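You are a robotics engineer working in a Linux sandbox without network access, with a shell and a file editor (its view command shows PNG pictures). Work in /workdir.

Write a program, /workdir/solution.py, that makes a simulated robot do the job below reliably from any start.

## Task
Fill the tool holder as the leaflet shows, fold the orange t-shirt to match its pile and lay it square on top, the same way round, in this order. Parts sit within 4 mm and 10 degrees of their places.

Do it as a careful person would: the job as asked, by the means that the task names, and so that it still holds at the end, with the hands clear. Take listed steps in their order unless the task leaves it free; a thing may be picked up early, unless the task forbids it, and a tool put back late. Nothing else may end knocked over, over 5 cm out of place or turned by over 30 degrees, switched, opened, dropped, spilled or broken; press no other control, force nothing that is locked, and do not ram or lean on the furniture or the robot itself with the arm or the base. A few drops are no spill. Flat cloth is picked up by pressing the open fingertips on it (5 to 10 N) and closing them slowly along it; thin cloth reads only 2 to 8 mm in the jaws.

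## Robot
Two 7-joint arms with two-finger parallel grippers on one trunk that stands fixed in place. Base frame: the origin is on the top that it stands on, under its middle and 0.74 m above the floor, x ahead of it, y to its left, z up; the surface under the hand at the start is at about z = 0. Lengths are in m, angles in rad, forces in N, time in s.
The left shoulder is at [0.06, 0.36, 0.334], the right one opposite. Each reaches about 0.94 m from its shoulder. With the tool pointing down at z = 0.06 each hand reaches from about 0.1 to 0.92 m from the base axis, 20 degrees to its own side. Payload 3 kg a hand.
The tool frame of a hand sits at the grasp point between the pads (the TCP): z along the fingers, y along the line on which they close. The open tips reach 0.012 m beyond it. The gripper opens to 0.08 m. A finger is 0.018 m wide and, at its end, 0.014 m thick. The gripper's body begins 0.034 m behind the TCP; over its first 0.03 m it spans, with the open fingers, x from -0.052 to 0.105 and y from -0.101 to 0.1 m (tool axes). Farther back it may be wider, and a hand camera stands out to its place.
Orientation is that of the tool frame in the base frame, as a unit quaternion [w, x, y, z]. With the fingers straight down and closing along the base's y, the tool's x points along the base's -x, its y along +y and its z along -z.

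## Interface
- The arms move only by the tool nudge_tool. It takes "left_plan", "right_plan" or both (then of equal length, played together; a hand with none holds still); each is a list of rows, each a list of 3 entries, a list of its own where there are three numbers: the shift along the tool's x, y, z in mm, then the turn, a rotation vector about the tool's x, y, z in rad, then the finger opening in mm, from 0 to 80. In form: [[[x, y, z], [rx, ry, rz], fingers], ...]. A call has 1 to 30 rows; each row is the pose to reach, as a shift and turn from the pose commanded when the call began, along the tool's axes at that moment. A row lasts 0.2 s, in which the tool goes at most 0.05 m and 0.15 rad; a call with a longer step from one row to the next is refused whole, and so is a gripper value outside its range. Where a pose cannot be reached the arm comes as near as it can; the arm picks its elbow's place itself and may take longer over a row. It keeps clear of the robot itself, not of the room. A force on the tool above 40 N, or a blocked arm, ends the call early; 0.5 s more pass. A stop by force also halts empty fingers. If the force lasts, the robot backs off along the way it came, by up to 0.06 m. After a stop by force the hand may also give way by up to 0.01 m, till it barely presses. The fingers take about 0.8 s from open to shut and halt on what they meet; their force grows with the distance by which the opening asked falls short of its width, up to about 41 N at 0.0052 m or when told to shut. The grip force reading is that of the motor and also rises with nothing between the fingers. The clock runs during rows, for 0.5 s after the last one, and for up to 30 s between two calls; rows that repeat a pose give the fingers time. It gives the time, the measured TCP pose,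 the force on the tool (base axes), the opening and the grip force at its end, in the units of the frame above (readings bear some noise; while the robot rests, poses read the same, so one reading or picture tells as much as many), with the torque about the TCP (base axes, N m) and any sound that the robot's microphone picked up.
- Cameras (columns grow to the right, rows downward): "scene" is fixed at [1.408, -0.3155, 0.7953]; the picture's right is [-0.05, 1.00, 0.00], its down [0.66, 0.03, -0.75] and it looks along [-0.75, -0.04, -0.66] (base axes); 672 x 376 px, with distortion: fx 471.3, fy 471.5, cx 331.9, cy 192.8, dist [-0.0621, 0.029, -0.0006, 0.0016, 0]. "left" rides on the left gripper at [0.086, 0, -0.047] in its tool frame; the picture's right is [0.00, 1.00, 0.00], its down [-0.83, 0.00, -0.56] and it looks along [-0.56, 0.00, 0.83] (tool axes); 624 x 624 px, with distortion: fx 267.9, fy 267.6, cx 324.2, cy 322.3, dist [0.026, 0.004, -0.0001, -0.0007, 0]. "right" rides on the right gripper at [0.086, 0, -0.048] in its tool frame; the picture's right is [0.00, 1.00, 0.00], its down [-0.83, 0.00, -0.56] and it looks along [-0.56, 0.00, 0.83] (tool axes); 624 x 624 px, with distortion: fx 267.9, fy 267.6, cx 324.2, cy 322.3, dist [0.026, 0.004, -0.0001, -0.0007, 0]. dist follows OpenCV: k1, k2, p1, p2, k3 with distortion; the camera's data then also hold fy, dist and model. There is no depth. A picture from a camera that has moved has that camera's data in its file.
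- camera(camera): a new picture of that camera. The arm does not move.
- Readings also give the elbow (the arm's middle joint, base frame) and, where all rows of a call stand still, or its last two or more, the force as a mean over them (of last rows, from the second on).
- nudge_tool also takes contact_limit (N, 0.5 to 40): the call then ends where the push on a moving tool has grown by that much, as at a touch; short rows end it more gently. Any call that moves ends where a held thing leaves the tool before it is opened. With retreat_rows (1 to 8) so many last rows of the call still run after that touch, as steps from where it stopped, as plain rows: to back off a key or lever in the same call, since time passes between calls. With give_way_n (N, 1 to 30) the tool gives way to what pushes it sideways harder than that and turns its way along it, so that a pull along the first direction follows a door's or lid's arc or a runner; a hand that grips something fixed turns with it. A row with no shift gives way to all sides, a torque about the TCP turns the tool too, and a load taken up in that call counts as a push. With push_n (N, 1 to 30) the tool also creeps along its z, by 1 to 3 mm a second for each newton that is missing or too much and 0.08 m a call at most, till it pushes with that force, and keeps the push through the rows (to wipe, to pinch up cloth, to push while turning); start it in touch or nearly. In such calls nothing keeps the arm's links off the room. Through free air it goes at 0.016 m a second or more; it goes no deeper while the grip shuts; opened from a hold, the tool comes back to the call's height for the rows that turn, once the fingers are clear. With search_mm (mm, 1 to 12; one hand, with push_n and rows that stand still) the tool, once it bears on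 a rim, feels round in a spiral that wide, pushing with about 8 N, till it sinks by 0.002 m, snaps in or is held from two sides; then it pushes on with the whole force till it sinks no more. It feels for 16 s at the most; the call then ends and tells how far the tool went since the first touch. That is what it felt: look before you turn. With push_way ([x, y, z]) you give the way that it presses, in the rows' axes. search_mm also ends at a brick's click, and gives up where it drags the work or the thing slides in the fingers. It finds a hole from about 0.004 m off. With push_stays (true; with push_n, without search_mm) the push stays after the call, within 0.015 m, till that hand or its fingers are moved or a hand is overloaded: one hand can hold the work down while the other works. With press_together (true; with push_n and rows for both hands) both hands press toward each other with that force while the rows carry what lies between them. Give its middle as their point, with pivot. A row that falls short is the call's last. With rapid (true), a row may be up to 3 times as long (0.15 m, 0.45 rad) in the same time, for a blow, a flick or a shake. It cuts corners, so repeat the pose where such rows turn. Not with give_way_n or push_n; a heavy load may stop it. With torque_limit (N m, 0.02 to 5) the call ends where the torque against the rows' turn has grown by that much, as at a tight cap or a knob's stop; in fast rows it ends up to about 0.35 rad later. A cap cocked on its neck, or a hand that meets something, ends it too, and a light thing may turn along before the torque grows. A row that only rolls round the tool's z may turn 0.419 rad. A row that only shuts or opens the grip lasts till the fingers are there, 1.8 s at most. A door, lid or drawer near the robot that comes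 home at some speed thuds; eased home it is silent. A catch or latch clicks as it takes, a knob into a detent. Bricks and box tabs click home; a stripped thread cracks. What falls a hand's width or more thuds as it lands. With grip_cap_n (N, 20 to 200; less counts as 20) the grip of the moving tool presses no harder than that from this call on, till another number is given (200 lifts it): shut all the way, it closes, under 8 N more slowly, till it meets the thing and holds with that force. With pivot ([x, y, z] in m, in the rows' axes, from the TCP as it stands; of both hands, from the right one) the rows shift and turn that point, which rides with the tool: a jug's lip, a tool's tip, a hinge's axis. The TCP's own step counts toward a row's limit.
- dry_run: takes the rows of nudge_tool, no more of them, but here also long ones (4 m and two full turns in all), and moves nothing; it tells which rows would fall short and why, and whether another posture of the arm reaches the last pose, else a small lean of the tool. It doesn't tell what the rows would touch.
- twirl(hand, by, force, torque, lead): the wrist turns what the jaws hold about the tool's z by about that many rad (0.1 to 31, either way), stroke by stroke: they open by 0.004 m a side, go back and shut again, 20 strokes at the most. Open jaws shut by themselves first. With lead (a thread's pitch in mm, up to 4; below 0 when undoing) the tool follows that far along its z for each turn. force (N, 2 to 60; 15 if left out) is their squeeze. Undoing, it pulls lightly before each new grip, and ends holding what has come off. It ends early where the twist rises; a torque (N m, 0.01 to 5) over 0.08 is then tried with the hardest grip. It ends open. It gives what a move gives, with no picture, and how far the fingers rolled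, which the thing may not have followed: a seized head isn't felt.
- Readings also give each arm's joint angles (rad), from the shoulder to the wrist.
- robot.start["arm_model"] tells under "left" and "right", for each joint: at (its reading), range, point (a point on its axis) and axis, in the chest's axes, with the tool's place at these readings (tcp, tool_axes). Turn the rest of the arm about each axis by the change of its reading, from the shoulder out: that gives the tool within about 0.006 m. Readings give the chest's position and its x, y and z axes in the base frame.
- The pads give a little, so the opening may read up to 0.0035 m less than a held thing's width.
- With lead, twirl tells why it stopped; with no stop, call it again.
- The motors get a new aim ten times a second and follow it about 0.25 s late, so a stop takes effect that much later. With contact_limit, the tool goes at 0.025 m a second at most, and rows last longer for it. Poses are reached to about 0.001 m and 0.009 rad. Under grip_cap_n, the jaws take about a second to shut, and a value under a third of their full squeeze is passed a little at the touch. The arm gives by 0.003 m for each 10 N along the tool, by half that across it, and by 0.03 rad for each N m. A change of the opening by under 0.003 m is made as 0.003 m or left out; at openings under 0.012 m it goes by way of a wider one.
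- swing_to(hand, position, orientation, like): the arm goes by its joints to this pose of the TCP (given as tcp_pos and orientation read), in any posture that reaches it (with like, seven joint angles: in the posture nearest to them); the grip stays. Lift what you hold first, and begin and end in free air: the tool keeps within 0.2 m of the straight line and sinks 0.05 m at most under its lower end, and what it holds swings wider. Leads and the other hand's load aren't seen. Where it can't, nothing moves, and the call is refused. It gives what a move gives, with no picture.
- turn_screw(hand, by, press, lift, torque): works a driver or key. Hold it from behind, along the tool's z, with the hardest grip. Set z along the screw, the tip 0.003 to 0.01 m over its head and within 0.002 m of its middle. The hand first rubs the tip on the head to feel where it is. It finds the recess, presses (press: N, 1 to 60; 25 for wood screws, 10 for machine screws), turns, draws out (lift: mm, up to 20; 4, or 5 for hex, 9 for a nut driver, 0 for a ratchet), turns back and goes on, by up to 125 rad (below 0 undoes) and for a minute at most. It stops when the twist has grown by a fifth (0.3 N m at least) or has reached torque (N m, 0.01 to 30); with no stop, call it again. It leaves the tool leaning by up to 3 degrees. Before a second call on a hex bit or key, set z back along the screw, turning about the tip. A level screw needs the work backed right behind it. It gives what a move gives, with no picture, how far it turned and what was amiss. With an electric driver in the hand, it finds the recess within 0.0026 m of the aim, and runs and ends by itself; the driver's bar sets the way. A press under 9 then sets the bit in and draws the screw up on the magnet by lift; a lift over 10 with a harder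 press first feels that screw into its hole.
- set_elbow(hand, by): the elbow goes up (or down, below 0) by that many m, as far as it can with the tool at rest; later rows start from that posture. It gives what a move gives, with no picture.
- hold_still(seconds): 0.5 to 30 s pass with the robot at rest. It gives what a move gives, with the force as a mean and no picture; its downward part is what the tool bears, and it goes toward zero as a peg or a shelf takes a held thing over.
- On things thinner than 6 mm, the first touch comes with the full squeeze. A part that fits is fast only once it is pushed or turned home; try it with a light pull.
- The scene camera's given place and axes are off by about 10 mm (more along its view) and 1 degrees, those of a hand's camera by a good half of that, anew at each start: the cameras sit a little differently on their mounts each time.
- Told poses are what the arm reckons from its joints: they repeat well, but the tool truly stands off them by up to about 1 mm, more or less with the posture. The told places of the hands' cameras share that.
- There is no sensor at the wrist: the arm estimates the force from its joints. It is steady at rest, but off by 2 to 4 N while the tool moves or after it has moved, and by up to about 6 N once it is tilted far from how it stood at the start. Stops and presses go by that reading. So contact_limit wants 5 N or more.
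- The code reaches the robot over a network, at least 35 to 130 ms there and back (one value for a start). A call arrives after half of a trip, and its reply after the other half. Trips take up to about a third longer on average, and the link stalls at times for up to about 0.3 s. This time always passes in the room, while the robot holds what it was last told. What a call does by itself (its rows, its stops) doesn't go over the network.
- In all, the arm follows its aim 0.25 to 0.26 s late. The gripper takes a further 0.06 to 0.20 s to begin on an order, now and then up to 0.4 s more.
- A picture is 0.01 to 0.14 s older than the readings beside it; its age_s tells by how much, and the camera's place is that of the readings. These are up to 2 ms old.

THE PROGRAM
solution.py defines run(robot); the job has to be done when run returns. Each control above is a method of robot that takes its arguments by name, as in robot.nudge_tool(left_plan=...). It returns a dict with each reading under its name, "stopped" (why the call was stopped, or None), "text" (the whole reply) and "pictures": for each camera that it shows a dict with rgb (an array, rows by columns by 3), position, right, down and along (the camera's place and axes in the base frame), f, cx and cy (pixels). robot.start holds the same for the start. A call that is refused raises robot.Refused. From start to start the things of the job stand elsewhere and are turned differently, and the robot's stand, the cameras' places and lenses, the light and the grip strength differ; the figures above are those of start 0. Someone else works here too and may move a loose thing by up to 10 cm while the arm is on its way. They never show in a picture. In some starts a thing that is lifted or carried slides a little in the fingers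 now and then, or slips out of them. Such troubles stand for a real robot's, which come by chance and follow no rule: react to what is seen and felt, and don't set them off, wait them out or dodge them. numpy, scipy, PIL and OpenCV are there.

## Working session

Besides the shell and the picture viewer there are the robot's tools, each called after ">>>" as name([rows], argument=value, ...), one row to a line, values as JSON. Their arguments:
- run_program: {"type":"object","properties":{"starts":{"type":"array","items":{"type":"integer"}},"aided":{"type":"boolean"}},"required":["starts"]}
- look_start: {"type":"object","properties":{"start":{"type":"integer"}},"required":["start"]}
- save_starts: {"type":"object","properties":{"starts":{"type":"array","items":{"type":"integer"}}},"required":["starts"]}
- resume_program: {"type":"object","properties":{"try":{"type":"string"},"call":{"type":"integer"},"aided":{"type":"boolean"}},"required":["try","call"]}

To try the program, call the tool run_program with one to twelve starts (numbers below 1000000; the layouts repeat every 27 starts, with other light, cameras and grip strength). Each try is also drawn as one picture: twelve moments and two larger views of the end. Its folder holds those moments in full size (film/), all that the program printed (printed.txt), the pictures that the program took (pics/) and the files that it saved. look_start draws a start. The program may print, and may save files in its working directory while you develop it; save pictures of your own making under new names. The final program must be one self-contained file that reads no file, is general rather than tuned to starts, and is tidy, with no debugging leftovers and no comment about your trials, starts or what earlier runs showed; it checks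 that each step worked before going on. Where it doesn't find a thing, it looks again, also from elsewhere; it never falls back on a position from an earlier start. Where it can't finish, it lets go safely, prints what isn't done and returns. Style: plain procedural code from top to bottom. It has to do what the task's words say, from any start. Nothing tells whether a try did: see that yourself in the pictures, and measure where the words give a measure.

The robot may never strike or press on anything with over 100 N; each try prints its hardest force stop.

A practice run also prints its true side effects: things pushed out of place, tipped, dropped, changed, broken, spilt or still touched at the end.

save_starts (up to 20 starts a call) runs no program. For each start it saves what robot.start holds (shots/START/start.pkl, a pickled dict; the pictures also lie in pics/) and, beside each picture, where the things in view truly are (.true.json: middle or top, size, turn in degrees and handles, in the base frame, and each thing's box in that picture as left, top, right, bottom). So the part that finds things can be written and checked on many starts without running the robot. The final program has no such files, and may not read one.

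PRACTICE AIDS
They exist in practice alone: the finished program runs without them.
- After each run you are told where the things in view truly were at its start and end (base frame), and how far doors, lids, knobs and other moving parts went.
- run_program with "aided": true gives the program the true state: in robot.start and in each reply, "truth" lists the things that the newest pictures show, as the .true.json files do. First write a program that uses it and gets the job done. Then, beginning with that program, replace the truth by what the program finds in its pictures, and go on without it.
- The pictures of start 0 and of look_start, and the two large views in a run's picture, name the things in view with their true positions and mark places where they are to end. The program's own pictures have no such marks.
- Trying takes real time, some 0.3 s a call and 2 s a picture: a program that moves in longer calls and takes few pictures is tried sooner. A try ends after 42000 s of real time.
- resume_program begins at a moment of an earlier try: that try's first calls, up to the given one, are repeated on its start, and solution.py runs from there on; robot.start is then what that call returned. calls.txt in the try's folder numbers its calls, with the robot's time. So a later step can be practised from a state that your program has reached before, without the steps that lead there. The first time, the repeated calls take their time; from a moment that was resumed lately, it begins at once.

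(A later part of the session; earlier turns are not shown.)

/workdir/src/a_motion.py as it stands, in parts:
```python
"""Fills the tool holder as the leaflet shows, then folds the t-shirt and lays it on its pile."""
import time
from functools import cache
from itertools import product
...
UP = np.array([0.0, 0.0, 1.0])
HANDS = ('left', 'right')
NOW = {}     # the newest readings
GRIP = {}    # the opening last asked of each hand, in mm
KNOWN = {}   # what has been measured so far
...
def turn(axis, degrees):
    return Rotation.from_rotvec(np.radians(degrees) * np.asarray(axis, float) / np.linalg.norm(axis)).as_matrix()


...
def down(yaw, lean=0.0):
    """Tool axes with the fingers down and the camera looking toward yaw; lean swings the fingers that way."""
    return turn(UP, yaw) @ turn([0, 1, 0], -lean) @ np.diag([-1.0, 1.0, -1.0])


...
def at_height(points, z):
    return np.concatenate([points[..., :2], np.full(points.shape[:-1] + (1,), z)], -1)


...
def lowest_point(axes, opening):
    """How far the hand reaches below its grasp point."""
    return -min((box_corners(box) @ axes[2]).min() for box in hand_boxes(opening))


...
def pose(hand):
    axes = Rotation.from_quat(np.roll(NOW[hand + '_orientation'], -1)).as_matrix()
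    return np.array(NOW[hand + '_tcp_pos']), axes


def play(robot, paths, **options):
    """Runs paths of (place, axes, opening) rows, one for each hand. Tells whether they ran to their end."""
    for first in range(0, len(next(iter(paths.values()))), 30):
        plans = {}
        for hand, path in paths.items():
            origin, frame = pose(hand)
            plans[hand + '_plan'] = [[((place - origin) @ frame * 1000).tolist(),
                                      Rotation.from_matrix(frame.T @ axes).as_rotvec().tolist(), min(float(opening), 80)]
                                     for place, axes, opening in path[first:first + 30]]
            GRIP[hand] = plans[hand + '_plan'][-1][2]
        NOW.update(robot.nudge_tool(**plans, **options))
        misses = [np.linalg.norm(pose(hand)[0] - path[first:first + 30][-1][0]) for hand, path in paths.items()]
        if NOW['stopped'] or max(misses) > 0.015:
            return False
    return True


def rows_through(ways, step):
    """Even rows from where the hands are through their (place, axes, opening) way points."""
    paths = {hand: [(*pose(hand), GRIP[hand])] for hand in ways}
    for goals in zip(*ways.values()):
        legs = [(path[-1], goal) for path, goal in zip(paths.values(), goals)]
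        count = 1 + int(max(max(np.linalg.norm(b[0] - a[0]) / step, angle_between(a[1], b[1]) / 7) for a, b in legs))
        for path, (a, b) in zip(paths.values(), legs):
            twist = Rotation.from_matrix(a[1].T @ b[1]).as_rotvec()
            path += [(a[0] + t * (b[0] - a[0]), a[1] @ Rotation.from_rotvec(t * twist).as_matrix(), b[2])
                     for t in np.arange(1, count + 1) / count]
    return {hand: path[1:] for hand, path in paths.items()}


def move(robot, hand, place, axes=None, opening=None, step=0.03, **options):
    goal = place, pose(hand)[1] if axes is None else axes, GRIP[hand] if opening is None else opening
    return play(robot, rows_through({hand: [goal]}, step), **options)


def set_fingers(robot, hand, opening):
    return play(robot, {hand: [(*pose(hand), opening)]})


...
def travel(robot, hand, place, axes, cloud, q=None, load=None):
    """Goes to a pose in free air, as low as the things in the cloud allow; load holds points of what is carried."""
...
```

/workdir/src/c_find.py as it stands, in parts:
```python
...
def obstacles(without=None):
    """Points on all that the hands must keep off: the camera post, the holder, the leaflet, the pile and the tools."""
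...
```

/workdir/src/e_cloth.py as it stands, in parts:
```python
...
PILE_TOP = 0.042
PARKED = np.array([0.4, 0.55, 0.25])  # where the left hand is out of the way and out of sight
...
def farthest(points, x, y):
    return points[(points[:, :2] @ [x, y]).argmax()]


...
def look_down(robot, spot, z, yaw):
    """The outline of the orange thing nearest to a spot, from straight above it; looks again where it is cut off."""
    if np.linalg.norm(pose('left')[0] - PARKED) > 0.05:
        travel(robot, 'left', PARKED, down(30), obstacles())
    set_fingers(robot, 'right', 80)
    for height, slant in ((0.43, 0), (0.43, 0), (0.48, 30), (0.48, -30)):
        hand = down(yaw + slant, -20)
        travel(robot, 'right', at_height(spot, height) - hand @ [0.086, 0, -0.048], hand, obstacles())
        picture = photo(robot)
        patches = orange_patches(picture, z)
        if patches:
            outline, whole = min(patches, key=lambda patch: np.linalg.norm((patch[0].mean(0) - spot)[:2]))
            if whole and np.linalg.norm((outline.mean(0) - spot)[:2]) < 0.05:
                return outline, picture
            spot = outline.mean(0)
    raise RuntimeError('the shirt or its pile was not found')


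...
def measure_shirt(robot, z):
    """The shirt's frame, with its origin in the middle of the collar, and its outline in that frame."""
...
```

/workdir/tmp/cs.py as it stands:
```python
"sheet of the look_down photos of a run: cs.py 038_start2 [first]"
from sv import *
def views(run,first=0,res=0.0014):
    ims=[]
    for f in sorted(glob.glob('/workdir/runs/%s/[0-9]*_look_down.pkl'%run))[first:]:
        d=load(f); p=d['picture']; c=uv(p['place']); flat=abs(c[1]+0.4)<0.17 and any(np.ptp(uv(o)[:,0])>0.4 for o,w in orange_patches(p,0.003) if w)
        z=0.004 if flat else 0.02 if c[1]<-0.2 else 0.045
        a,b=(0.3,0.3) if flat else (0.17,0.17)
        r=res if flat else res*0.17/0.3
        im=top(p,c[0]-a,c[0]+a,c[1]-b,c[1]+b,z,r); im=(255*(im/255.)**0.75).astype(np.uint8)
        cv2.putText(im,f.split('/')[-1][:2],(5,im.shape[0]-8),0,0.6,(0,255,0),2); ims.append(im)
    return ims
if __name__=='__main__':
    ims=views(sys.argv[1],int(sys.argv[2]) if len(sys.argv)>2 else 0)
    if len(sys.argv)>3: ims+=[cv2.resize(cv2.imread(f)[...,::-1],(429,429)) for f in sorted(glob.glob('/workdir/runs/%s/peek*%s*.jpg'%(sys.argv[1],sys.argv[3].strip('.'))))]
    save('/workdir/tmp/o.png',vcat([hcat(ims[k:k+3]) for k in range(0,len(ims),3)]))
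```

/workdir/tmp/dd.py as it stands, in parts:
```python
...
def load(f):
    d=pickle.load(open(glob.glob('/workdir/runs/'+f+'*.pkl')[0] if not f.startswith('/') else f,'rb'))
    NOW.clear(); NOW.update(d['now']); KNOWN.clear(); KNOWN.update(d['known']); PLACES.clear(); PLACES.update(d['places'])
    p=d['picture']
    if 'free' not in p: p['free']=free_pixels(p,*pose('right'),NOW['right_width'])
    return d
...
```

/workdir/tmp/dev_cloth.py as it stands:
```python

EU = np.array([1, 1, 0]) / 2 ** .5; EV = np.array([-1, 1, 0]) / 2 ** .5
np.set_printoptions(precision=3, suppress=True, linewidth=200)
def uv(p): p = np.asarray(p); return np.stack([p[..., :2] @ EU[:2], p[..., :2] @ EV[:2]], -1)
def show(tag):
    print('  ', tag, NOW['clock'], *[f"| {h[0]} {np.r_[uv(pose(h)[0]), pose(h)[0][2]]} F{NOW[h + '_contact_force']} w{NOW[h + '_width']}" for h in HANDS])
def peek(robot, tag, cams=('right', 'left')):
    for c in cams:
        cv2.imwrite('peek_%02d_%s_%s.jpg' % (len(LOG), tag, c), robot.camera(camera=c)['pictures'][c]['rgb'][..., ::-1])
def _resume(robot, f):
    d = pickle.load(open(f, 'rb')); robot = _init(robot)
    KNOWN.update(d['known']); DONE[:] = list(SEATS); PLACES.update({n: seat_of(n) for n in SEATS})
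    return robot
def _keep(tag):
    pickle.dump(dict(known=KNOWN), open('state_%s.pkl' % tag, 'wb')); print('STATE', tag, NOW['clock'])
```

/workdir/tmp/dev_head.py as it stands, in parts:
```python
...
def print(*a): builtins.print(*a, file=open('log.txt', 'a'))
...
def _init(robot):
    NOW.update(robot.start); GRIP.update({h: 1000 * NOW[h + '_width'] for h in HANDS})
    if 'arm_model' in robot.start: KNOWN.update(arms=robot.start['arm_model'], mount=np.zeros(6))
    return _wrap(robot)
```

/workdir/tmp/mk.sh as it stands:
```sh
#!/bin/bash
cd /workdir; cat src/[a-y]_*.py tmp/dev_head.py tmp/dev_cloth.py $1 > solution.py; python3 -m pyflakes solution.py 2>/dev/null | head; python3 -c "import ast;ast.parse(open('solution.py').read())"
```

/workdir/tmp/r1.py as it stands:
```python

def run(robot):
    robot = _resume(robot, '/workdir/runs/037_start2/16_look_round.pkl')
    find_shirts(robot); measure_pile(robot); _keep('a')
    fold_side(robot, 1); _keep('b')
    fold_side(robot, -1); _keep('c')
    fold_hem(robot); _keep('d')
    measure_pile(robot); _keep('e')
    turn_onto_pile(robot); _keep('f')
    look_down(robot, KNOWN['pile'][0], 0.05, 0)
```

View /workdir/tmp/o.png

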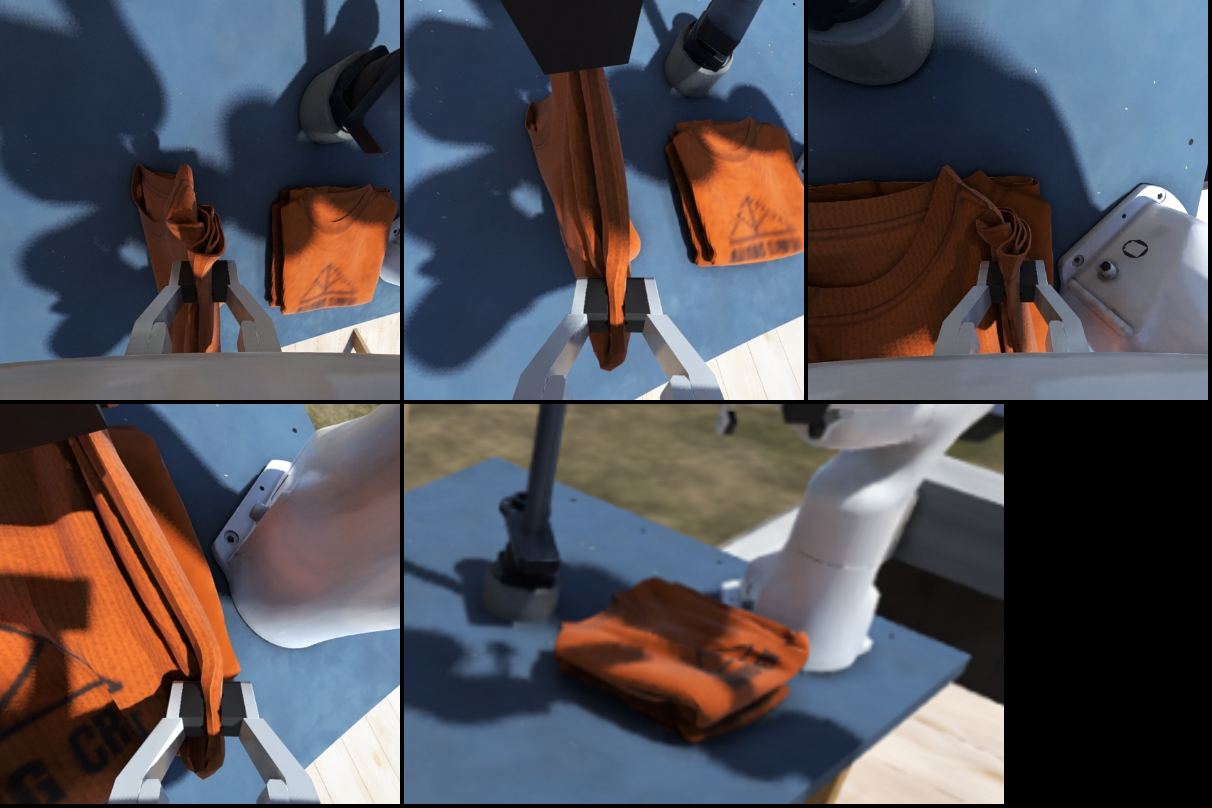

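```bash
cd /workdir; cat > tmp/r2.py <<'E'

import re
def dry(robot, paths):
    plans = {}
    for hand, path in paths.items():
        origin, frame = pose(hand)
        plans[hand + '_plan'] = [[((place - origin) @ frame * 1000).tolist(), Rotation.from_matrix(frame.T @ axes).as_rotvec().tolist(), float(o)] for place, axes, o in path]
    return robot.dry_run(**plans)

def run(robot):
    robot = _init(robot)
    Bq = lambda u, v, z: u * EU + v * EV + z * UP
    F = turn(UP, 45)
    move(robot, 'left', np.array([0.45, 0.3, 0.3]))
    travel(robot, 'right', Bq(0.16, -0.2, 0.13), F @ down(0, -20), obstacles())
    travel(robot, 'left', PARKED, down(30), obstacles())
    piles = np.load('/workdir/tmp/piles.npy'); piles[:, 2] = piles[:, 2] % 180 - 90
    out = {}
    first = True
    for s in (2, 9, 16, 18, 11, 0, 6, 4):
        p = piles[s]; S = turn(UP, 45 + p[2]); m = Bq(p[0], p[1], 0)
        for yaw, lean, roll in product((0, 25, 50), (0, -20, -40), (0, 15, 30)):
            A = S @ turn(UP, yaw) @ turn([1, 0, 0], roll) @ down(0, lean)
            path = [(m + S @ [-0.06, y, 0.075], A, 28) for y in np.arange(0.02, 0.131, 0.01)]
            r = dry(robot, {'right': path})
            if first: print({k: v for k, v in r.items() if k != 'pictures'}); first = False
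            out['right', s, yaw, lean, roll] = r['text']
    travel(robot, 'right', Bq(0.16, -0.45, 0.2), F @ down(0, -20), obstacles())
    travel(robot, 'left', Bq(0.33, -0.2, 0.13), F @ down(0, -45), obstacles())
    for s in (2, 9, 16, 18, 11, 0, 6, 4):
        p = piles[s]; S = turn(UP, 45 + p[2]); m = Bq(p[0], p[1], 0)
        for yaw, lean, roll in product((0, -25, -50), (-45, -60), (0, 15, 30)):
            A = S @ turn(UP, yaw) @ turn([1, 0, 0], roll) @ down(0, lean)
            path = [(m + S @ [0.09, y, 0.075], A, 28) for y in np.arange(0.02, 0.131, 0.01)]
            out['left', s, yaw, lean, roll] = dry(robot, {'left': path})['text']
    pickle.dump(out, open('dry.pkl', 'wb'))
E
tmp/mk.sh tmp/r2.py
```

```text
(no output)
```

>>> run_program(starts=[25])

```text
start 25: the program crashed; ended at 10 s after 6 calls; force stops 0; side effects: none; picture: runs/039_start25/film.png
truly, at the start (base frame, m): chalk reel middle [0.89, -0.322, 0.016], turned 139.0 degrees; pocket tape middle [0.845, -0.394, 0.015], turned 141.0 degrees; plumb bob middle [0.76, -0.322, 0.013], turned 130.0 degrees; white crayon middle [0.699, -0.308, 0.009], turned 131.0 degrees; black crayon middle [0.683, -0.24, 0.009], turned 119.0 degrees; chalk flask middle [0.887, -0.47, 0.051], turned 158.0 degrees; orange t-shirt middle [0.418, -0.19, 0.002], its own corners (two of the hem, then the upper outer ends) [[0.473, 0.122, 0.002], [0.73, -0.136, 0.003], [0.522, -0.474, 0.003], [0.134, -0.086, 0.003]], the middle of its top edge [0.259, -0.349, 0.002], 100% lying open; folded orange t-shirt middle [0.267, 0.147, 0.031], turned 137.0 degrees; folded orange t-shirt middle [0.272, 0.145, 0.01], turned 135.0 degrees; tool holder leaflet middle [0.596, -0.78, 0.133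], turned 141.0 degrees
truly, at the end (base frame, m): chalk reel middle [0.89, -0.322, 0.016], turned 139.0 degrees; pocket tape middle [0.845, -0.394, 0.015], turned 141.0 degrees; plumb bob middle [0.76, -0.322, 0.013], turned 130.0 degrees; white crayon middle [0.699, -0.308, 0.009], turned 131.0 degrees; black crayon middle [0.683, -0.24, 0.009], turned 119.0 degrees; chalk flask middle [0.887, -0.47, 0.051], turned 158.0 degrees; orange t-shirt middle [0.418, -0.19, 0.002], its own corners (two of the hem, then the upper outer ends) [[0.473, 0.122, 0.002], [0.73, -0.136, 0.003], [0.522, -0.474, 0.003], [0.134, -0.086, 0.003]], the middle of its top edge [0.259, -0.349, 0.002], 100% lying open; folded orange t-shirt middle [0.267, 0.147, 0.031], turned 137.0 degrees; folded orange t-shirt middle [0.272, 0.145, 0.01], turned 135.0 degrees
Traceback (most recent call last):
  File "solution.py", line 1231, in run
    r = dry(robot, {'right': path})
  File "solution.py", line 1214, in dry
    return robot.dry_run(**plans)
           ~~~~~~~~~~~~~^^^^^^^^^
  File "solution.py", line 1173, in g
    if extra: print('   text', r['clock'], [e[:160] for e in extra])
                               ~^^^^^^^^^
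KeyError: 'clock'
```

```bash
cd /workdir; sed -i "s/                else:\n//; s/^                else:$/                elif k != 'dry_run':/" tmp/dev_head.py; sed -n 10,22p tmp/dev_head.py | cut -c1-100; tmp/mk.sh tmp/r2.py
```

```text
            f = getattr(robot, k)
            def g(**kw):
                r = f(**kw)
                if k == 'camera':
                    NOW['truth'] = r.get('truth', [])
                elif k != 'dry_run':
                    r.pop('truth', None)
                    if r['stopped']: print('   stop', r['clock'], k, {a: b for a, b in kw.items() if
                    extra = [l for l in r['text'].split('\n') if any(w in l for w in ('sound', 'hear
                    if extra: print('   text', r['clock'], [e[:160] for e in extra])
                return r
            return g
    return R()
```

>>> run_program(starts=[25], aided=true)

```text
start 25: the program ran to its end; ended at 70 s after 369 calls; force stops 0; side effects: none; picture: runs/040_start25/film.png
truly, at the start (base frame, m): chalk reel middle [0.89, -0.322, 0.016], turned 139.0 degrees; pocket tape middle [0.845, -0.394, 0.015], turned 141.0 degrees; plumb bob middle [0.76, -0.322, 0.013], turned 130.0 degrees; white crayon middle [0.699, -0.308, 0.009], turned 131.0 degrees; black crayon middle [0.683, -0.24, 0.009], turned 119.0 degrees; chalk flask middle [0.887, -0.47, 0.051], turned 158.0 degrees; orange t-shirt middle [0.418, -0.19, 0.002], its own corners (two of the hem, then the upper outer ends) [[0.473, 0.122, 0.002], [0.73, -0.136, 0.003], [0.522, -0.474, 0.003], [0.134, -0.086, 0.003]], the middle of its top edge [0.259, -0.349, 0.002], 100% lying open; folded orange t-shirt middle [0.267, 0.147, 0.031], turned 137.0 degrees;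 folded orange t-shirt middle [0.272, 0.145, 0.01], turned 135.0 degrees; tool holder leaflet middle [0.596, -0.78, 0.133], turned 141.0 degrees
truly, at the end (base frame, m): chalk reel middle [0.89, -0.322, 0.016], turned 139.0 degrees; pocket tape middle [0.845, -0.394, 0.015], turned 141.0 degrees; plumb bob middle [0.76, -0.322, 0.013], turned 130.0 degrees; white crayon middle [0.699, -0.308, 0.009], turned 131.0 degrees; black crayon middle [0.683, -0.24, 0.009], turned 119.0 degrees; chalk flask middle [0.887, -0.47, 0.051], turned 158.0 degrees; orange t-shirt middle [0.418, -0.19, 0.002], its own corners (two of the hem, then the upper outer ends) [[0.473, 0.122, 0.002], [0.73, -0.136, 0.003], [0.522, -0.474, 0.003], [0.134, -0.086, 0.003]], the middle of its top edge [0.259, -0.349, 0.002], 100% lying open; folded orange t-shirt middle [0.267, 0.147, 0.031], turned 137.0 degrees; folded orange t-shirt middle [0.272, 0.145, 0.01], turned 135.0 degrees
```

```bash
cd /workdir; cut -c1-900 runs/040_start25/log.txt; cat > tmp/a.py <<'E'
import pickle,re
from itertools import product
o=pickle.load(open('/workdir/runs/040_start25/dry.pkl','rb'))
print(o['right',2,0,-20,15]); print(o['left',9,0,-45,0])
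def reach(t):
    m=re.search(r'row (\d+)',t)
    if not m: return '13 '
    return '%2d%s'%(int(m.group(1)),'b' if 'body' in t else 'o' if 'other' in t else 'j')
for h in ('right','left'):
    print(h,'(2, 9, 16, 18, 11, 0, 6, 4)')
    for k in sorted({k[2:] for k in o if k[0]==h}):
        print(str(k).ljust(16),' '.join(reach(o[(h,s)+k]) for s in (2, 9, 16, 18, 11, 0, 6, 4)))
E
python3 tmp/a.py
```

```text
{'stopped': None, 'text': 'right hand would fall short: row 6, 7, 8, 9, 10, 11, 12 (row 6: the arm would meet the other arm; short by 0.005 m and 0.0 rad; no clear posture reaches the last pose from here)', 'right hand would fall short': 'row 6, 7, 8, 9, 10, 11, 12 (row 6: the arm would meet the other arm; short by 0.005 m and 0.0 rad; no clear posture reaches the last pose from here)', 'truth': [{'name': 'chalk reel', 'centre': [0.89, -0.322, 0.016], 'size': [0.098, 0.052, 0.032], 'yaw': 139.0, 'tilt': 0, 'foot_top_z': [0.0, 0.032]}, {'name': 'pocket tape', 'centre': [0.845, -0.394, 0.015], 'size': [0.052, 0.052, 0.03], 'yaw': 141.0, 'tilt': 0, 'foot_top_z': [0.0, 0.03]}, {'name': 'plumb bob', 'centre': [0.76, -0.322, 0.013], 'size': [0.029, 0.025, 0.089], 'yaw': 130.0, 'tilt': 90, 'foot_top_z': [0.0, 0.025]}, {'name': 'white crayon', 'centre': [0.699, -0.308, 0.009], 'size': [0.02, 0.0
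right hand would fall short: row 6, 7, 8, 9, 10, 11, 12 (row 6: the arm would meet the robot's body; short by 0.01 m and 0.0 rad; no clear posture reaches the last pose from here)
left hand would fall short: row 1, 2, 3, 4, 5, 6, 7, 8, 9, 10, 11, 12 (row 1: joint 4 at its end (1 is at the shoulder); short by 0.042 m and 0.052 rad; no clear posture reaches the last pose from here)
right (2, 9, 16, 18, 11, 0, 6, 4)
(0, -40, 0)       1b  6o  7o  1b  1b  1b  3b  1o
(0, -40, 15)      4b 12o 13   2o  1o  1o  7b  3b
(0, -40, 30)      5o 13  13   3b  3b  3b 11b  5b
(0, -20, 0)       3o  5o  5o  1b  1b  1o  3o  2b
(0, -20, 15)      6b 11o 12o  2b  2b  1o  9o  4b
(0, -20, 30)      8o 13  13   4b  4b  4o 13   6b
(0, 0, 0)         6o 13  13   2b  1b  1b 13   3b
(0, 0, 15)        9b 13  13   3b  2b  3b 13   4b
(0, 0, 30)       11b 13  13   6b  5b  5b 13   5o
(25, -40, 0)      1o  1o  1o  1b  1b  1o  1o  1b
(25, -40, 15)     4o  4o  5o  1b  1b  1b  3o  2b
(25, -40, 30)     7b  8o  8o  3b  1o  3b  7o  4o
(25, -20, 0)      1o  2o  3o  1o  1o  1o  1o  1o
(25, -20, 15)     6o  6o  7o  4o  2o  3b  4o  5o
(25, -20, 30)     9b 12o 13   4o  3o  5b 11o  5o
(25, 0, 0)        6o 13  13   3o  2o  2o 13   4o
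(25, 0, 15)      10o 13  13   6b  5b  6b 12o  6b
(25, 0, 30)      11b 13  13   7b  6b  7b 13   8b
(50, -40, 0)      1o  1o  1o  1o  1o  1o  1o  1o
(50, -40, 15)     1o  1o  1o  1o  1o  1o  1o  1o
(50, -40, 30)     1o  1o  1o  3o  2o  1o  1o  5o
(50, -20, 0)      1o  2o  2o  1o  1o  1o  1o  1o
(50, -20, 15)     1o  2o  2o  2o  2o  3o  1o  3o
(50, -20, 30)     7b  6o  6o  6b  5b  5o  5o  7b
(50, 0, 0)        6o 13  13   3o  2o  2o 13   4o
(50, 0, 15)       8o 13  13   7o  6o  6o  8o  8o
(50, 0, 30)      10b 13  13   7o  6b  6b 11o  9b
left (2, 9, 16, 18, 11, 0, 6, 4)
(-50, -60, 0)    10b  5b  6b 13  13  13   5b 13 
(-50, -60, 15)   10b  5b  6b 13  13  13   5b 13 
(-50, -60, 30)   10b  6b  6b 13  13  12b  6b 13 
(-50, -45, 0)    10j  5j  6j 13  13  12j  5b 13 
(-50, -45, 15)   10b  5b  6b 13  13  12j  5b 13 
(-50, -45, 30)   10b  5b  6b 13  13  12b  5b 13 
(-25, -60, 0)     7b  2b  3b 13  13  12b  4b 13 
(-25, -60, 15)    7b  3b  4b 13  13  12b  4b 13 
(-25, -60, 30)    8b  4b  5b 13  13  12b  4b 13 
(-25, -45, 0)     7b  2j  2j 13  13  11j  3j 13 
(-25, -45, 15)    7b  3b  3b 13  13  12b  4b 13 
(-25, -45, 30)    7b  4b  5b 13  13  12b  4b 13 
(0, -60, 0)       4b  1b  1b  9b 10b  8b  1b 13 
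(0, -60, 15)      5b  1b  1b  9b 10b  8b  1b 13 
(0, -60, 30)      6b  1b  2b 10b 11b  9b  2b 13 
(0, -45, 0)       4j  1j  1j  9b 10b  8j  1j 13 
(0, -45, 15)      5b  1b  1b  9b 10b  8b  1b 13 
(0, -45, 30)      6b  2b  3b 10b 11b  8b  3b 13 
```

```bash
cd /workdir; python3 - <<'E'
s=open('src/a_motion.py').read()
old=s[s.index("def play(robot"):s.index("def rows_through")]
new='''def plans_for(paths):
    """Paths of (place, axes, opening) rows as the robot takes them."""
    plans = {}
    for hand, path in paths.items():
        origin, frame = pose(hand)
        plans[hand + '_plan'] = [[((place - origin) @ frame * 1000).tolist(), Rotation.from_matrix(frame.T @ axes).as_rotvec().tolist(),
                                  min(float(opening), 80)] for place, axes, opening in path]
    return plans


def play(robot, paths, **options):
    """Runs paths of (place, axes, opening) rows, one for each hand. Tells whether they ran to their end."""
    for first in range(0, len(next(iter(paths.values()))), 30):
        parts = {hand: path[first:first + 30] for hand, path in paths.items()}
        NOW.update(robot.nudge_tool(**plans_for(parts), **options))
        GRIP.update({hand: min(part[-1][2], 80) for hand, part in parts.items()})
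        if NOW['stopped'] or max(np.linalg.norm(pose(hand)[0] - part[-1][0]) for hand, part in parts.items()) > 0.015:
            return False
    return True


def rows_in_reach(robot, paths):
    """For each hand, how many rows of its path it can follow before it falls short."""
    reply = robot.dry_run(**plans_for(paths))
    firsts = {hand: re.search(r'row (\\d+)', reply.get(hand + ' hand would fall short', '')) for hand in paths}
    return {hand: int(first[1]) - 1 if first else len(paths[hand]) for hand, first in firsts.items()}


'''
s=s.replace(old,new).replace("import time\n","import re\nimport time\n")
open('src/a_motion.py','w').write(s)
s=open('src/e_cloth.py').read()
s=s.replace("((0.43, 0), (0.43, 0), (0.48, 30), (0.48, -30))","((0.45, 0), (0.45, 0), (0.5, 30), (0.5, -30))").replace("hand = down(yaw + slant, -20)","hand = down(yaw + slant, -17)")
open('src/e_cloth.py','w').write(s)
E
cat > src/f_shirt.py <<'E'


# ---------------------------------------------------------------- folding the shirt

def go(robot, ways, step=0.03):
    return play(robot, rows_through(ways, step))


def holds_cloth(hands):
    return all(NOW[hand + '_width'] > 0.0015 for hand in hands)


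def pinch_edges(robot, edges, bite, thickness):
    """Pinches the cloth's edge at each hand's (point, outward direction, tool axes). Tells whether all hands hold cloth.

    The inner finger holds the cloth down, a bite from its edge, while the outer one, held lower, scoops it up.
    """
    opening, paths = 1000 * bite + 8, {}
    for hand, (point, outward, axes) in edges.items():
        inner = at_height(point - bite * outward, lowest_point(axes, 0) + thickness - 0.0025)
        tilt = turn(np.cross(UP, outward), np.degrees(thickness / (bite + 0.015)))
        rows = [(inner + tilt @ outward * width / 2000, tilt @ axes, width) for width in np.linspace(opening, 0, 8)]
        set_fingers(robot, hand, opening)
        if not travel(robot, hand, at_height(rows[0][0], 0.07), rows[0][1], obstacles()):
            raise RuntimeError('the shirt is out of reach')
        paths[hand] = [(rows[0][0] + z * UP, rows[0][1], opening) for z in (0.03, 0.012, 0.004, 0)] + rows + rows[-1:] * 2
    play(robot, paths)
    show('pinched')
    return holds_cloth(edges)


def bow(start, end, height, count):
    """Rows that take a shut hand in a bow from one (place, axes) to another."""
    twist = Rotation.from_matrix(end[1] @ start[1].T).as_rotvec()
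    return [(start[0] + (end[0] - start[0]) * (1 - np.cos(np.pi * t)) / 2 + height * np.sin(np.pi * t) * UP,
             Rotation.from_rotvec(t * twist).as_matrix() @ start[1], 0) for t in np.arange(1, count + 1) / count]


def stroke_out(robot, forward, length, opening=25):
    """Lets go, strokes the pinched edge flat in each hand's forward direction as far as it reaches, and rises."""
    count = int(length / 0.008) + 1
    paths = {hand: [(pose(hand)[0] + part * direction, pose(hand)[1], opening) for part in np.linspace(0, length, count)]
             for hand, direction in forward.items()}
    for hand, reached in rows_in_reach(robot, paths).items():
        print('   stroke', hand, reached, count)
        path = [paths[hand][min(k, max(reached - 2, 0) if reached < count else k)] for k in range(count)]
        place, axes, _ = path[-1]
        paths[hand] = [(*path[0][:2], 15)] + path + [(place + z * UP - back * forward[hand], axes, opening)
                                                     for z, back in ((0.01, 0), (0.035, 0.005), (0.06, 0.02))]
    play(robot, paths)


def fold_side(robot, side):
    """Folds the left (1) or right (-1) side in over the back, and slides the shirt until its other side is in reach."""
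    origin, axes, outline = measure_shirt(robot, 0.003)
    outward, half, bite = side * axes[:, 1], KNOWN['pile'][2][1] / 2, 0.025
    corners = {'left': farthest(outline, 1, side) - [0.015, 0, 0], 'right': farthest(outline, 0, side) + [0.006, 0, 0]}
    creases = {'left': half - 0.008, 'right': half + 0.001}
    hands = {'left': axes @ down(0), 'right': axes @ down(0, -15)}
    pinch_edges(robot, {hand: (origin + axes @ corners[hand], outward, hands[hand]) for hand in HANDS}, bite, 0.003)
    hands['right'], paths = axes @ down(0, -30), {}
    for hand in HANDS:
        reach = side * corners[hand][1] - bite - creases[hand]
        end = at_height(pose(hand)[0] - 2 * reach * outward, 0.024 if hand == 'left' else 0.028 - 0.004 * side)
        paths[hand] = bow((pose(hand)[0] + 0.006 * UP, pose(hand)[1]), (end, hands[hand]), 0.72 * reach, 14)
    play(robot, paths)
    show('over')
    other = origin + axes @ farthest(outline, 1, -side)
    slide = np.linalg.norm((other - KNOWN['arms']['left']['point'][0])[:2]) - 0.765
    if slide > 0:
        ends = {hand: at_height(paths[hand][-1][0], lowest_point(hands[hand], 0) + 0.004) for hand in HANDS}
        go(robot, {hand: [(ends[hand] + shift, hands[hand], 0) for shift in (0, slide * axes[:, 1], slide * axes[:, 1] + 0.008 * UP)]
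                   for hand in HANDS}, 0.012)
    stroke_out(robot, {hand: -outward for hand in HANDS}, 0.045)
    KNOWN['shirt'] = KNOWN['shirt'][0] + (max(slide, 0) - 0.03 * side) * axes[:, 1], axes


def fold_hem(robot):
    """Draws the strip away from the right arm's base and folds its hem up to the shoulders."""
    origin, axes, outline = measure_shirt(robot, 0.006)
    along, bite, draw = axes[:, 0], 0.028, 0.11
    corners = {'left': farthest(outline, 1, 1) - [0, 0.02, 0], 'right': farthest(outline, 1, -1) + [0, 0.02, 0]}
    hands = {'left': axes @ down(-90, 8), 'right': axes @ down(90, 8)}
    pinch_edges(robot, {hand: (origin + axes @ corners[hand], along, hands[hand]) for hand in HANDS}, bite, 0.005)
    ways = {}
    for hand in HANDS:
        start, frame = at_height(pose(hand)[0] + draw * along, 0.03), pose(hand)[1]
        reach = corners[hand][0] - bite - (KNOWN['pile'][2][0] + 0.022)
        end = start - 2 * reach * along + 0.006 * UP, turn(axes[:, 1], 15) @ hands[hand]
        ways[hand] = [(start - (draw - 0.005) * along, frame, 0), (start, frame, 0)] + bow((start, frame), end, 0.62 * reach, 20)
    go(robot, ways, 0.035)
    show('over')
    stroke_out(robot, {hand: -along for hand in HANDS}, 0.04)
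    KNOWN['shirt'] = origin + (draw + 0.12) * along, axes


def turn_onto_pile(robot, bite=0.055, yaw0=20, ends_at={'left': (-30, -45, 10), 'right': (10, -5, 15)}, lip=0.04):
    """Takes the folded shirt by its far side and turns it over, like a page, onto the pile."""
    middle, square, (length, width) = KNOWN['pile']
    origin, axes, outline = measure_shirt(robot, 0.015)
    ends = np.percentile(outline[:, 0], [1.5, 98.5])
    spots = {'left': ends[1] - 0.022, 'right': ends[0] + 0.06}
    frames = {'left': axes @ turn(UP, yaw0), 'right': axes}
    leans = {'left': down(0, -45), 'right': down(0, -10)}
    edges = {hand: origin + axes @ [x, outline[abs(outline[:, 0] - x) < 0.015, 1].min(), 0] for hand, x in spots.items()}
    pinch_edges(robot, {hand: (edges[hand], -frames[hand][:, 1], frames[hand] @ leans[hand]) for hand in ('right', 'left')}, bite, 0.01)
    paths, reach = {}, width - bite
    for hand in HANDS:
        start = pose(hand)[0] + 0.01 * UP
        end = middle + square @ [(start - origin) @ axes[:, 0] - ends.mean(), width / 2 - lip, PILE_TOP + 0.033]
        landing = at_height(start + 2 * reach * (end - start) / np.linalg.norm(end - start), 0.095)
        yaw, lean, roll = ends_at[hand]
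        last = square @ turn(UP, yaw) @ turn([1, 0, 0], roll) @ down(0, lean)
        paths[hand] = bow((start, pose(hand)[1]), (landing, last), 0.6 * reach, 16)
        paths[hand] += [(place, last, 0) for place in np.linspace(landing, end + 0.012 * UP - 0.015 * square[:, 1], 9)[1:]] + [(end, last, 0)]
    print('   reach', rows_in_reach(robot, paths), len(paths['left']))
    play(robot, paths)
    show('on'); peek(robot, 'on')
    stroke_out(robot, {hand: np.cross(UP, np.cross(pose(hand)[1][:, 1], UP)) for hand in HANDS}, 0.055, 30)
    show('out')
E
tmp/mk.sh tmp/r1.py
```

```text
(no output)
```

>>> resume_program(try="037_start2", call=196)

```text
start 2: the program crashed; ended at 460 s after 94 calls; force stops 0; side effects: crew tee is still touched; picture: runs/041_start2/film.png
truly, at the start (base frame, m): chalk reel middle [0.88, -0.347, 0.016], turned 143.0 degrees; pocket tape middle [0.802, -0.402, 0.015], turned 140.0 degrees; plumb bob middle [0.751, -0.324, 0.013], turned 132.0 degrees; white crayon middle [0.741, -0.263, 0.009], turned 135.0 degrees; black crayon middle [0.661, -0.269, 0.009], turned 133.0 degrees; chalk flask middle [0.9, -0.477, 0.051], turned 157.0 degrees; orange t-shirt middle [0.418, -0.19, 0.002], its own corners (two of the hem, then the upper outer ends) [[0.473, 0.122, 0.002], [0.73, -0.136, 0.003], [0.522, -0.474, 0.003], [0.134, -0.086, 0.003]], the middle of its top edge [0.259, -0.349, 0.002], 100% lying open; tool holder leaflet middle [0.52, -0.769, 0.133], turned 137.0 degrees
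truly, at the end (base frame, m): chalk reel middle [0.766, -0.498, 0.053], turned 135.0 degrees; pocket tape middle [0.686, -0.417, 0.052], turned 45.0 degrees; plumb bob middle [0.668, -0.512, 0.049], turned -44.0 degrees; white crayon middle [0.739, -0.583, 0.064], turned -19.0 degrees; black crayon middle [0.705, -0.55, 0.064], turned -11.0 degrees; chalk flask middle [0.626, -0.472, 0.059], turned 125.0 degrees; orange t-shirt middle [0.159, 0.19, 0.053], its own corners (two of the hem, then the upper outer ends) [[0.105, 0.046, 0.052], [0.033, 0.144, 0.058], [0.169, 0.131, 0.047], [0.117, 0.206, 0.052]], the middle of its top edge [0.075, 0.122, 0.047], 28% lying open; folded orange t-shirt middle [0.159, 0.171, 0.031], turned 132.0 degrees; folded orange t-shirt middle [0.165, 0.167, 0.01], turned 128.0 degrees
Traceback (most recent call last):
  File "solution.py", line 1234, in run
    look_down(robot, KNOWN['pile'][0], 0.05, 0)
    ~~~~~~~~~^^^^^^^^^^^^^^^^^^^^^^^^^^^^^^^^^^
  File "solution.py", line 1010, in look_down
    raise RuntimeError('the shirt or its pile was not found')
RuntimeError: the shirt or its pile was not found
```

```bash
cd /workdir; cat runs/041_start2/log.txt | cut -c1-220; cd tmp; python3 cs.py 041_start2 3 on
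```

```text
   0 find_shirts None 308.7 None
   1 look_down None 316.1 None
pile [0.236 0.001] -5.0 [0.236 0.21 ]
STATE a 316.1
   2 look_down None 320.7 None
shirt [-0.077 -0.43 ] 0.25 [-0.    -0.281] [0.5   0.281]
   pinched 333.5 | l [ 0.406 -0.275  0.014] F[-1.2, -0.7, 3.2] w0.0044 | r [ 0.053 -0.174  0.016] F[-0.9, 0.0, 3.4] w0.0027
   over 337.1 | l [ 0.406 -0.389  0.022] F[1.4, 1.7, 0.6] w0.0043 | r [ 0.052 -0.474  0.024] F[-1.5, -1.6, 0.6] w0.0027
   stroke left 6 6
   stroke right 6 6
STATE b 351.6
   3 look_down None 359.2 None
shirt [-0.072 -0.365] -0.5 [-0.    -0.278] [0.501 0.102]
   pinched 372.8 | l [ 0.408 -0.522  0.014] F[2.3, -3.1, 3.5] w0.0061 | r [ 0.058 -0.62   0.016] F[1.2, -4.1, 6.6] w0.0022
   over 376.2 | l [ 0.409 -0.412  0.023] F[0.0, 1.7, 0.0] w0.0041 | r [ 0.059 -0.324  0.031] F[-0.1, -1.6, 0.6] w0.0022
   stroke left 6 6
   stroke right 6 6
STATE c 379.1
   4 look_down None 386.6 None
shirt [-0.069 -0.37 ] 0.25 [-0.    -0.101] [0.499 0.102]
   pinched 400.1 | l [ 0.402 -0.292  0.017] F[2.9, -0.9, 3.4] w0.0058 | r [ 0.403 -0.438  0.017] F[0.5, 0.6, 3.0] w0.0037
   over 405.7 | l [ 0.085 -0.292  0.035] F[1.6, -1.6, -1.8] w0.0034 | r [ 0.087 -0.439  0.038] F[-0.9, -1.6, 1.0] w0.0037
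   stroke left 6 6
   stroke right 6 6
STATE d 413.4
   5 look_down None 425.4 None
pile [0.235 0.   ] -5.0 [0.236 0.211]
STATE e 425.4
   6 look_down None 430.0 None
shirt [ 0.037 -0.367] -0.5 [-0.002 -0.101] [0.241 0.104]
   pinched 442.6 | l [ 0.236 -0.418  0.023] F[2.0, -2.9, 3.5] w0.0078 | r [ 0.095 -0.412  0.021] F[1.1, -2.0, 1.4] w0.0088
   reach {'left': 25, 'right': 25} 25
   on 448.3 | l [0.319 0.058 0.075] F[0.6, -2.9, 2.2] w0.0077 | r [0.182 0.07  0.076] F[1.1, -1.4, 0.2] w0.0088
   stroke left 6 7
   stroke right 7 7
   text 451.6 ["right hand out of reach, approached as far as the arm can: row 9 (row 9: the arm would meet the robot's body; short by 0.008 m and 0.0 rad)"]
   out 451.6 | l [0.34  0.088 0.085] F[1.2, 1.0, 0.4] w0.0298 | r [0.177 0.122 0.078] F[0.7, -0.4, 0.1] w0.0299
STATE f 451.6
   text 455.5 ['right hand out of reach, approached as far as the arm can: row 1 (row 1: the arm would meet the other arm; short by 0.021 m and 0.0 rad)']
   7 look_down None 455.5 None
   text 456.9 ['right hand out of reach, approached as far as the arm can: row 1 (row 1: the arm would meet the other arm; short by 0.028 m and 0.0 rad)']
   8 look_down None 456.9 None
   text 458.4 ['right hand out of reach, approached as far as the arm can: row 1 (row 1: the arm would meet the other arm; short by 0.028 m and 0.0 rad)']
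   9 look_down None 458.4 None
   text 459.8 ['right hand out of reach, approached as far as the arm can: row 1 (row 1: the arm would meet the other arm; short by 0.028 m and 0.0 rad)']
   10 look_down None 459.8 None
```

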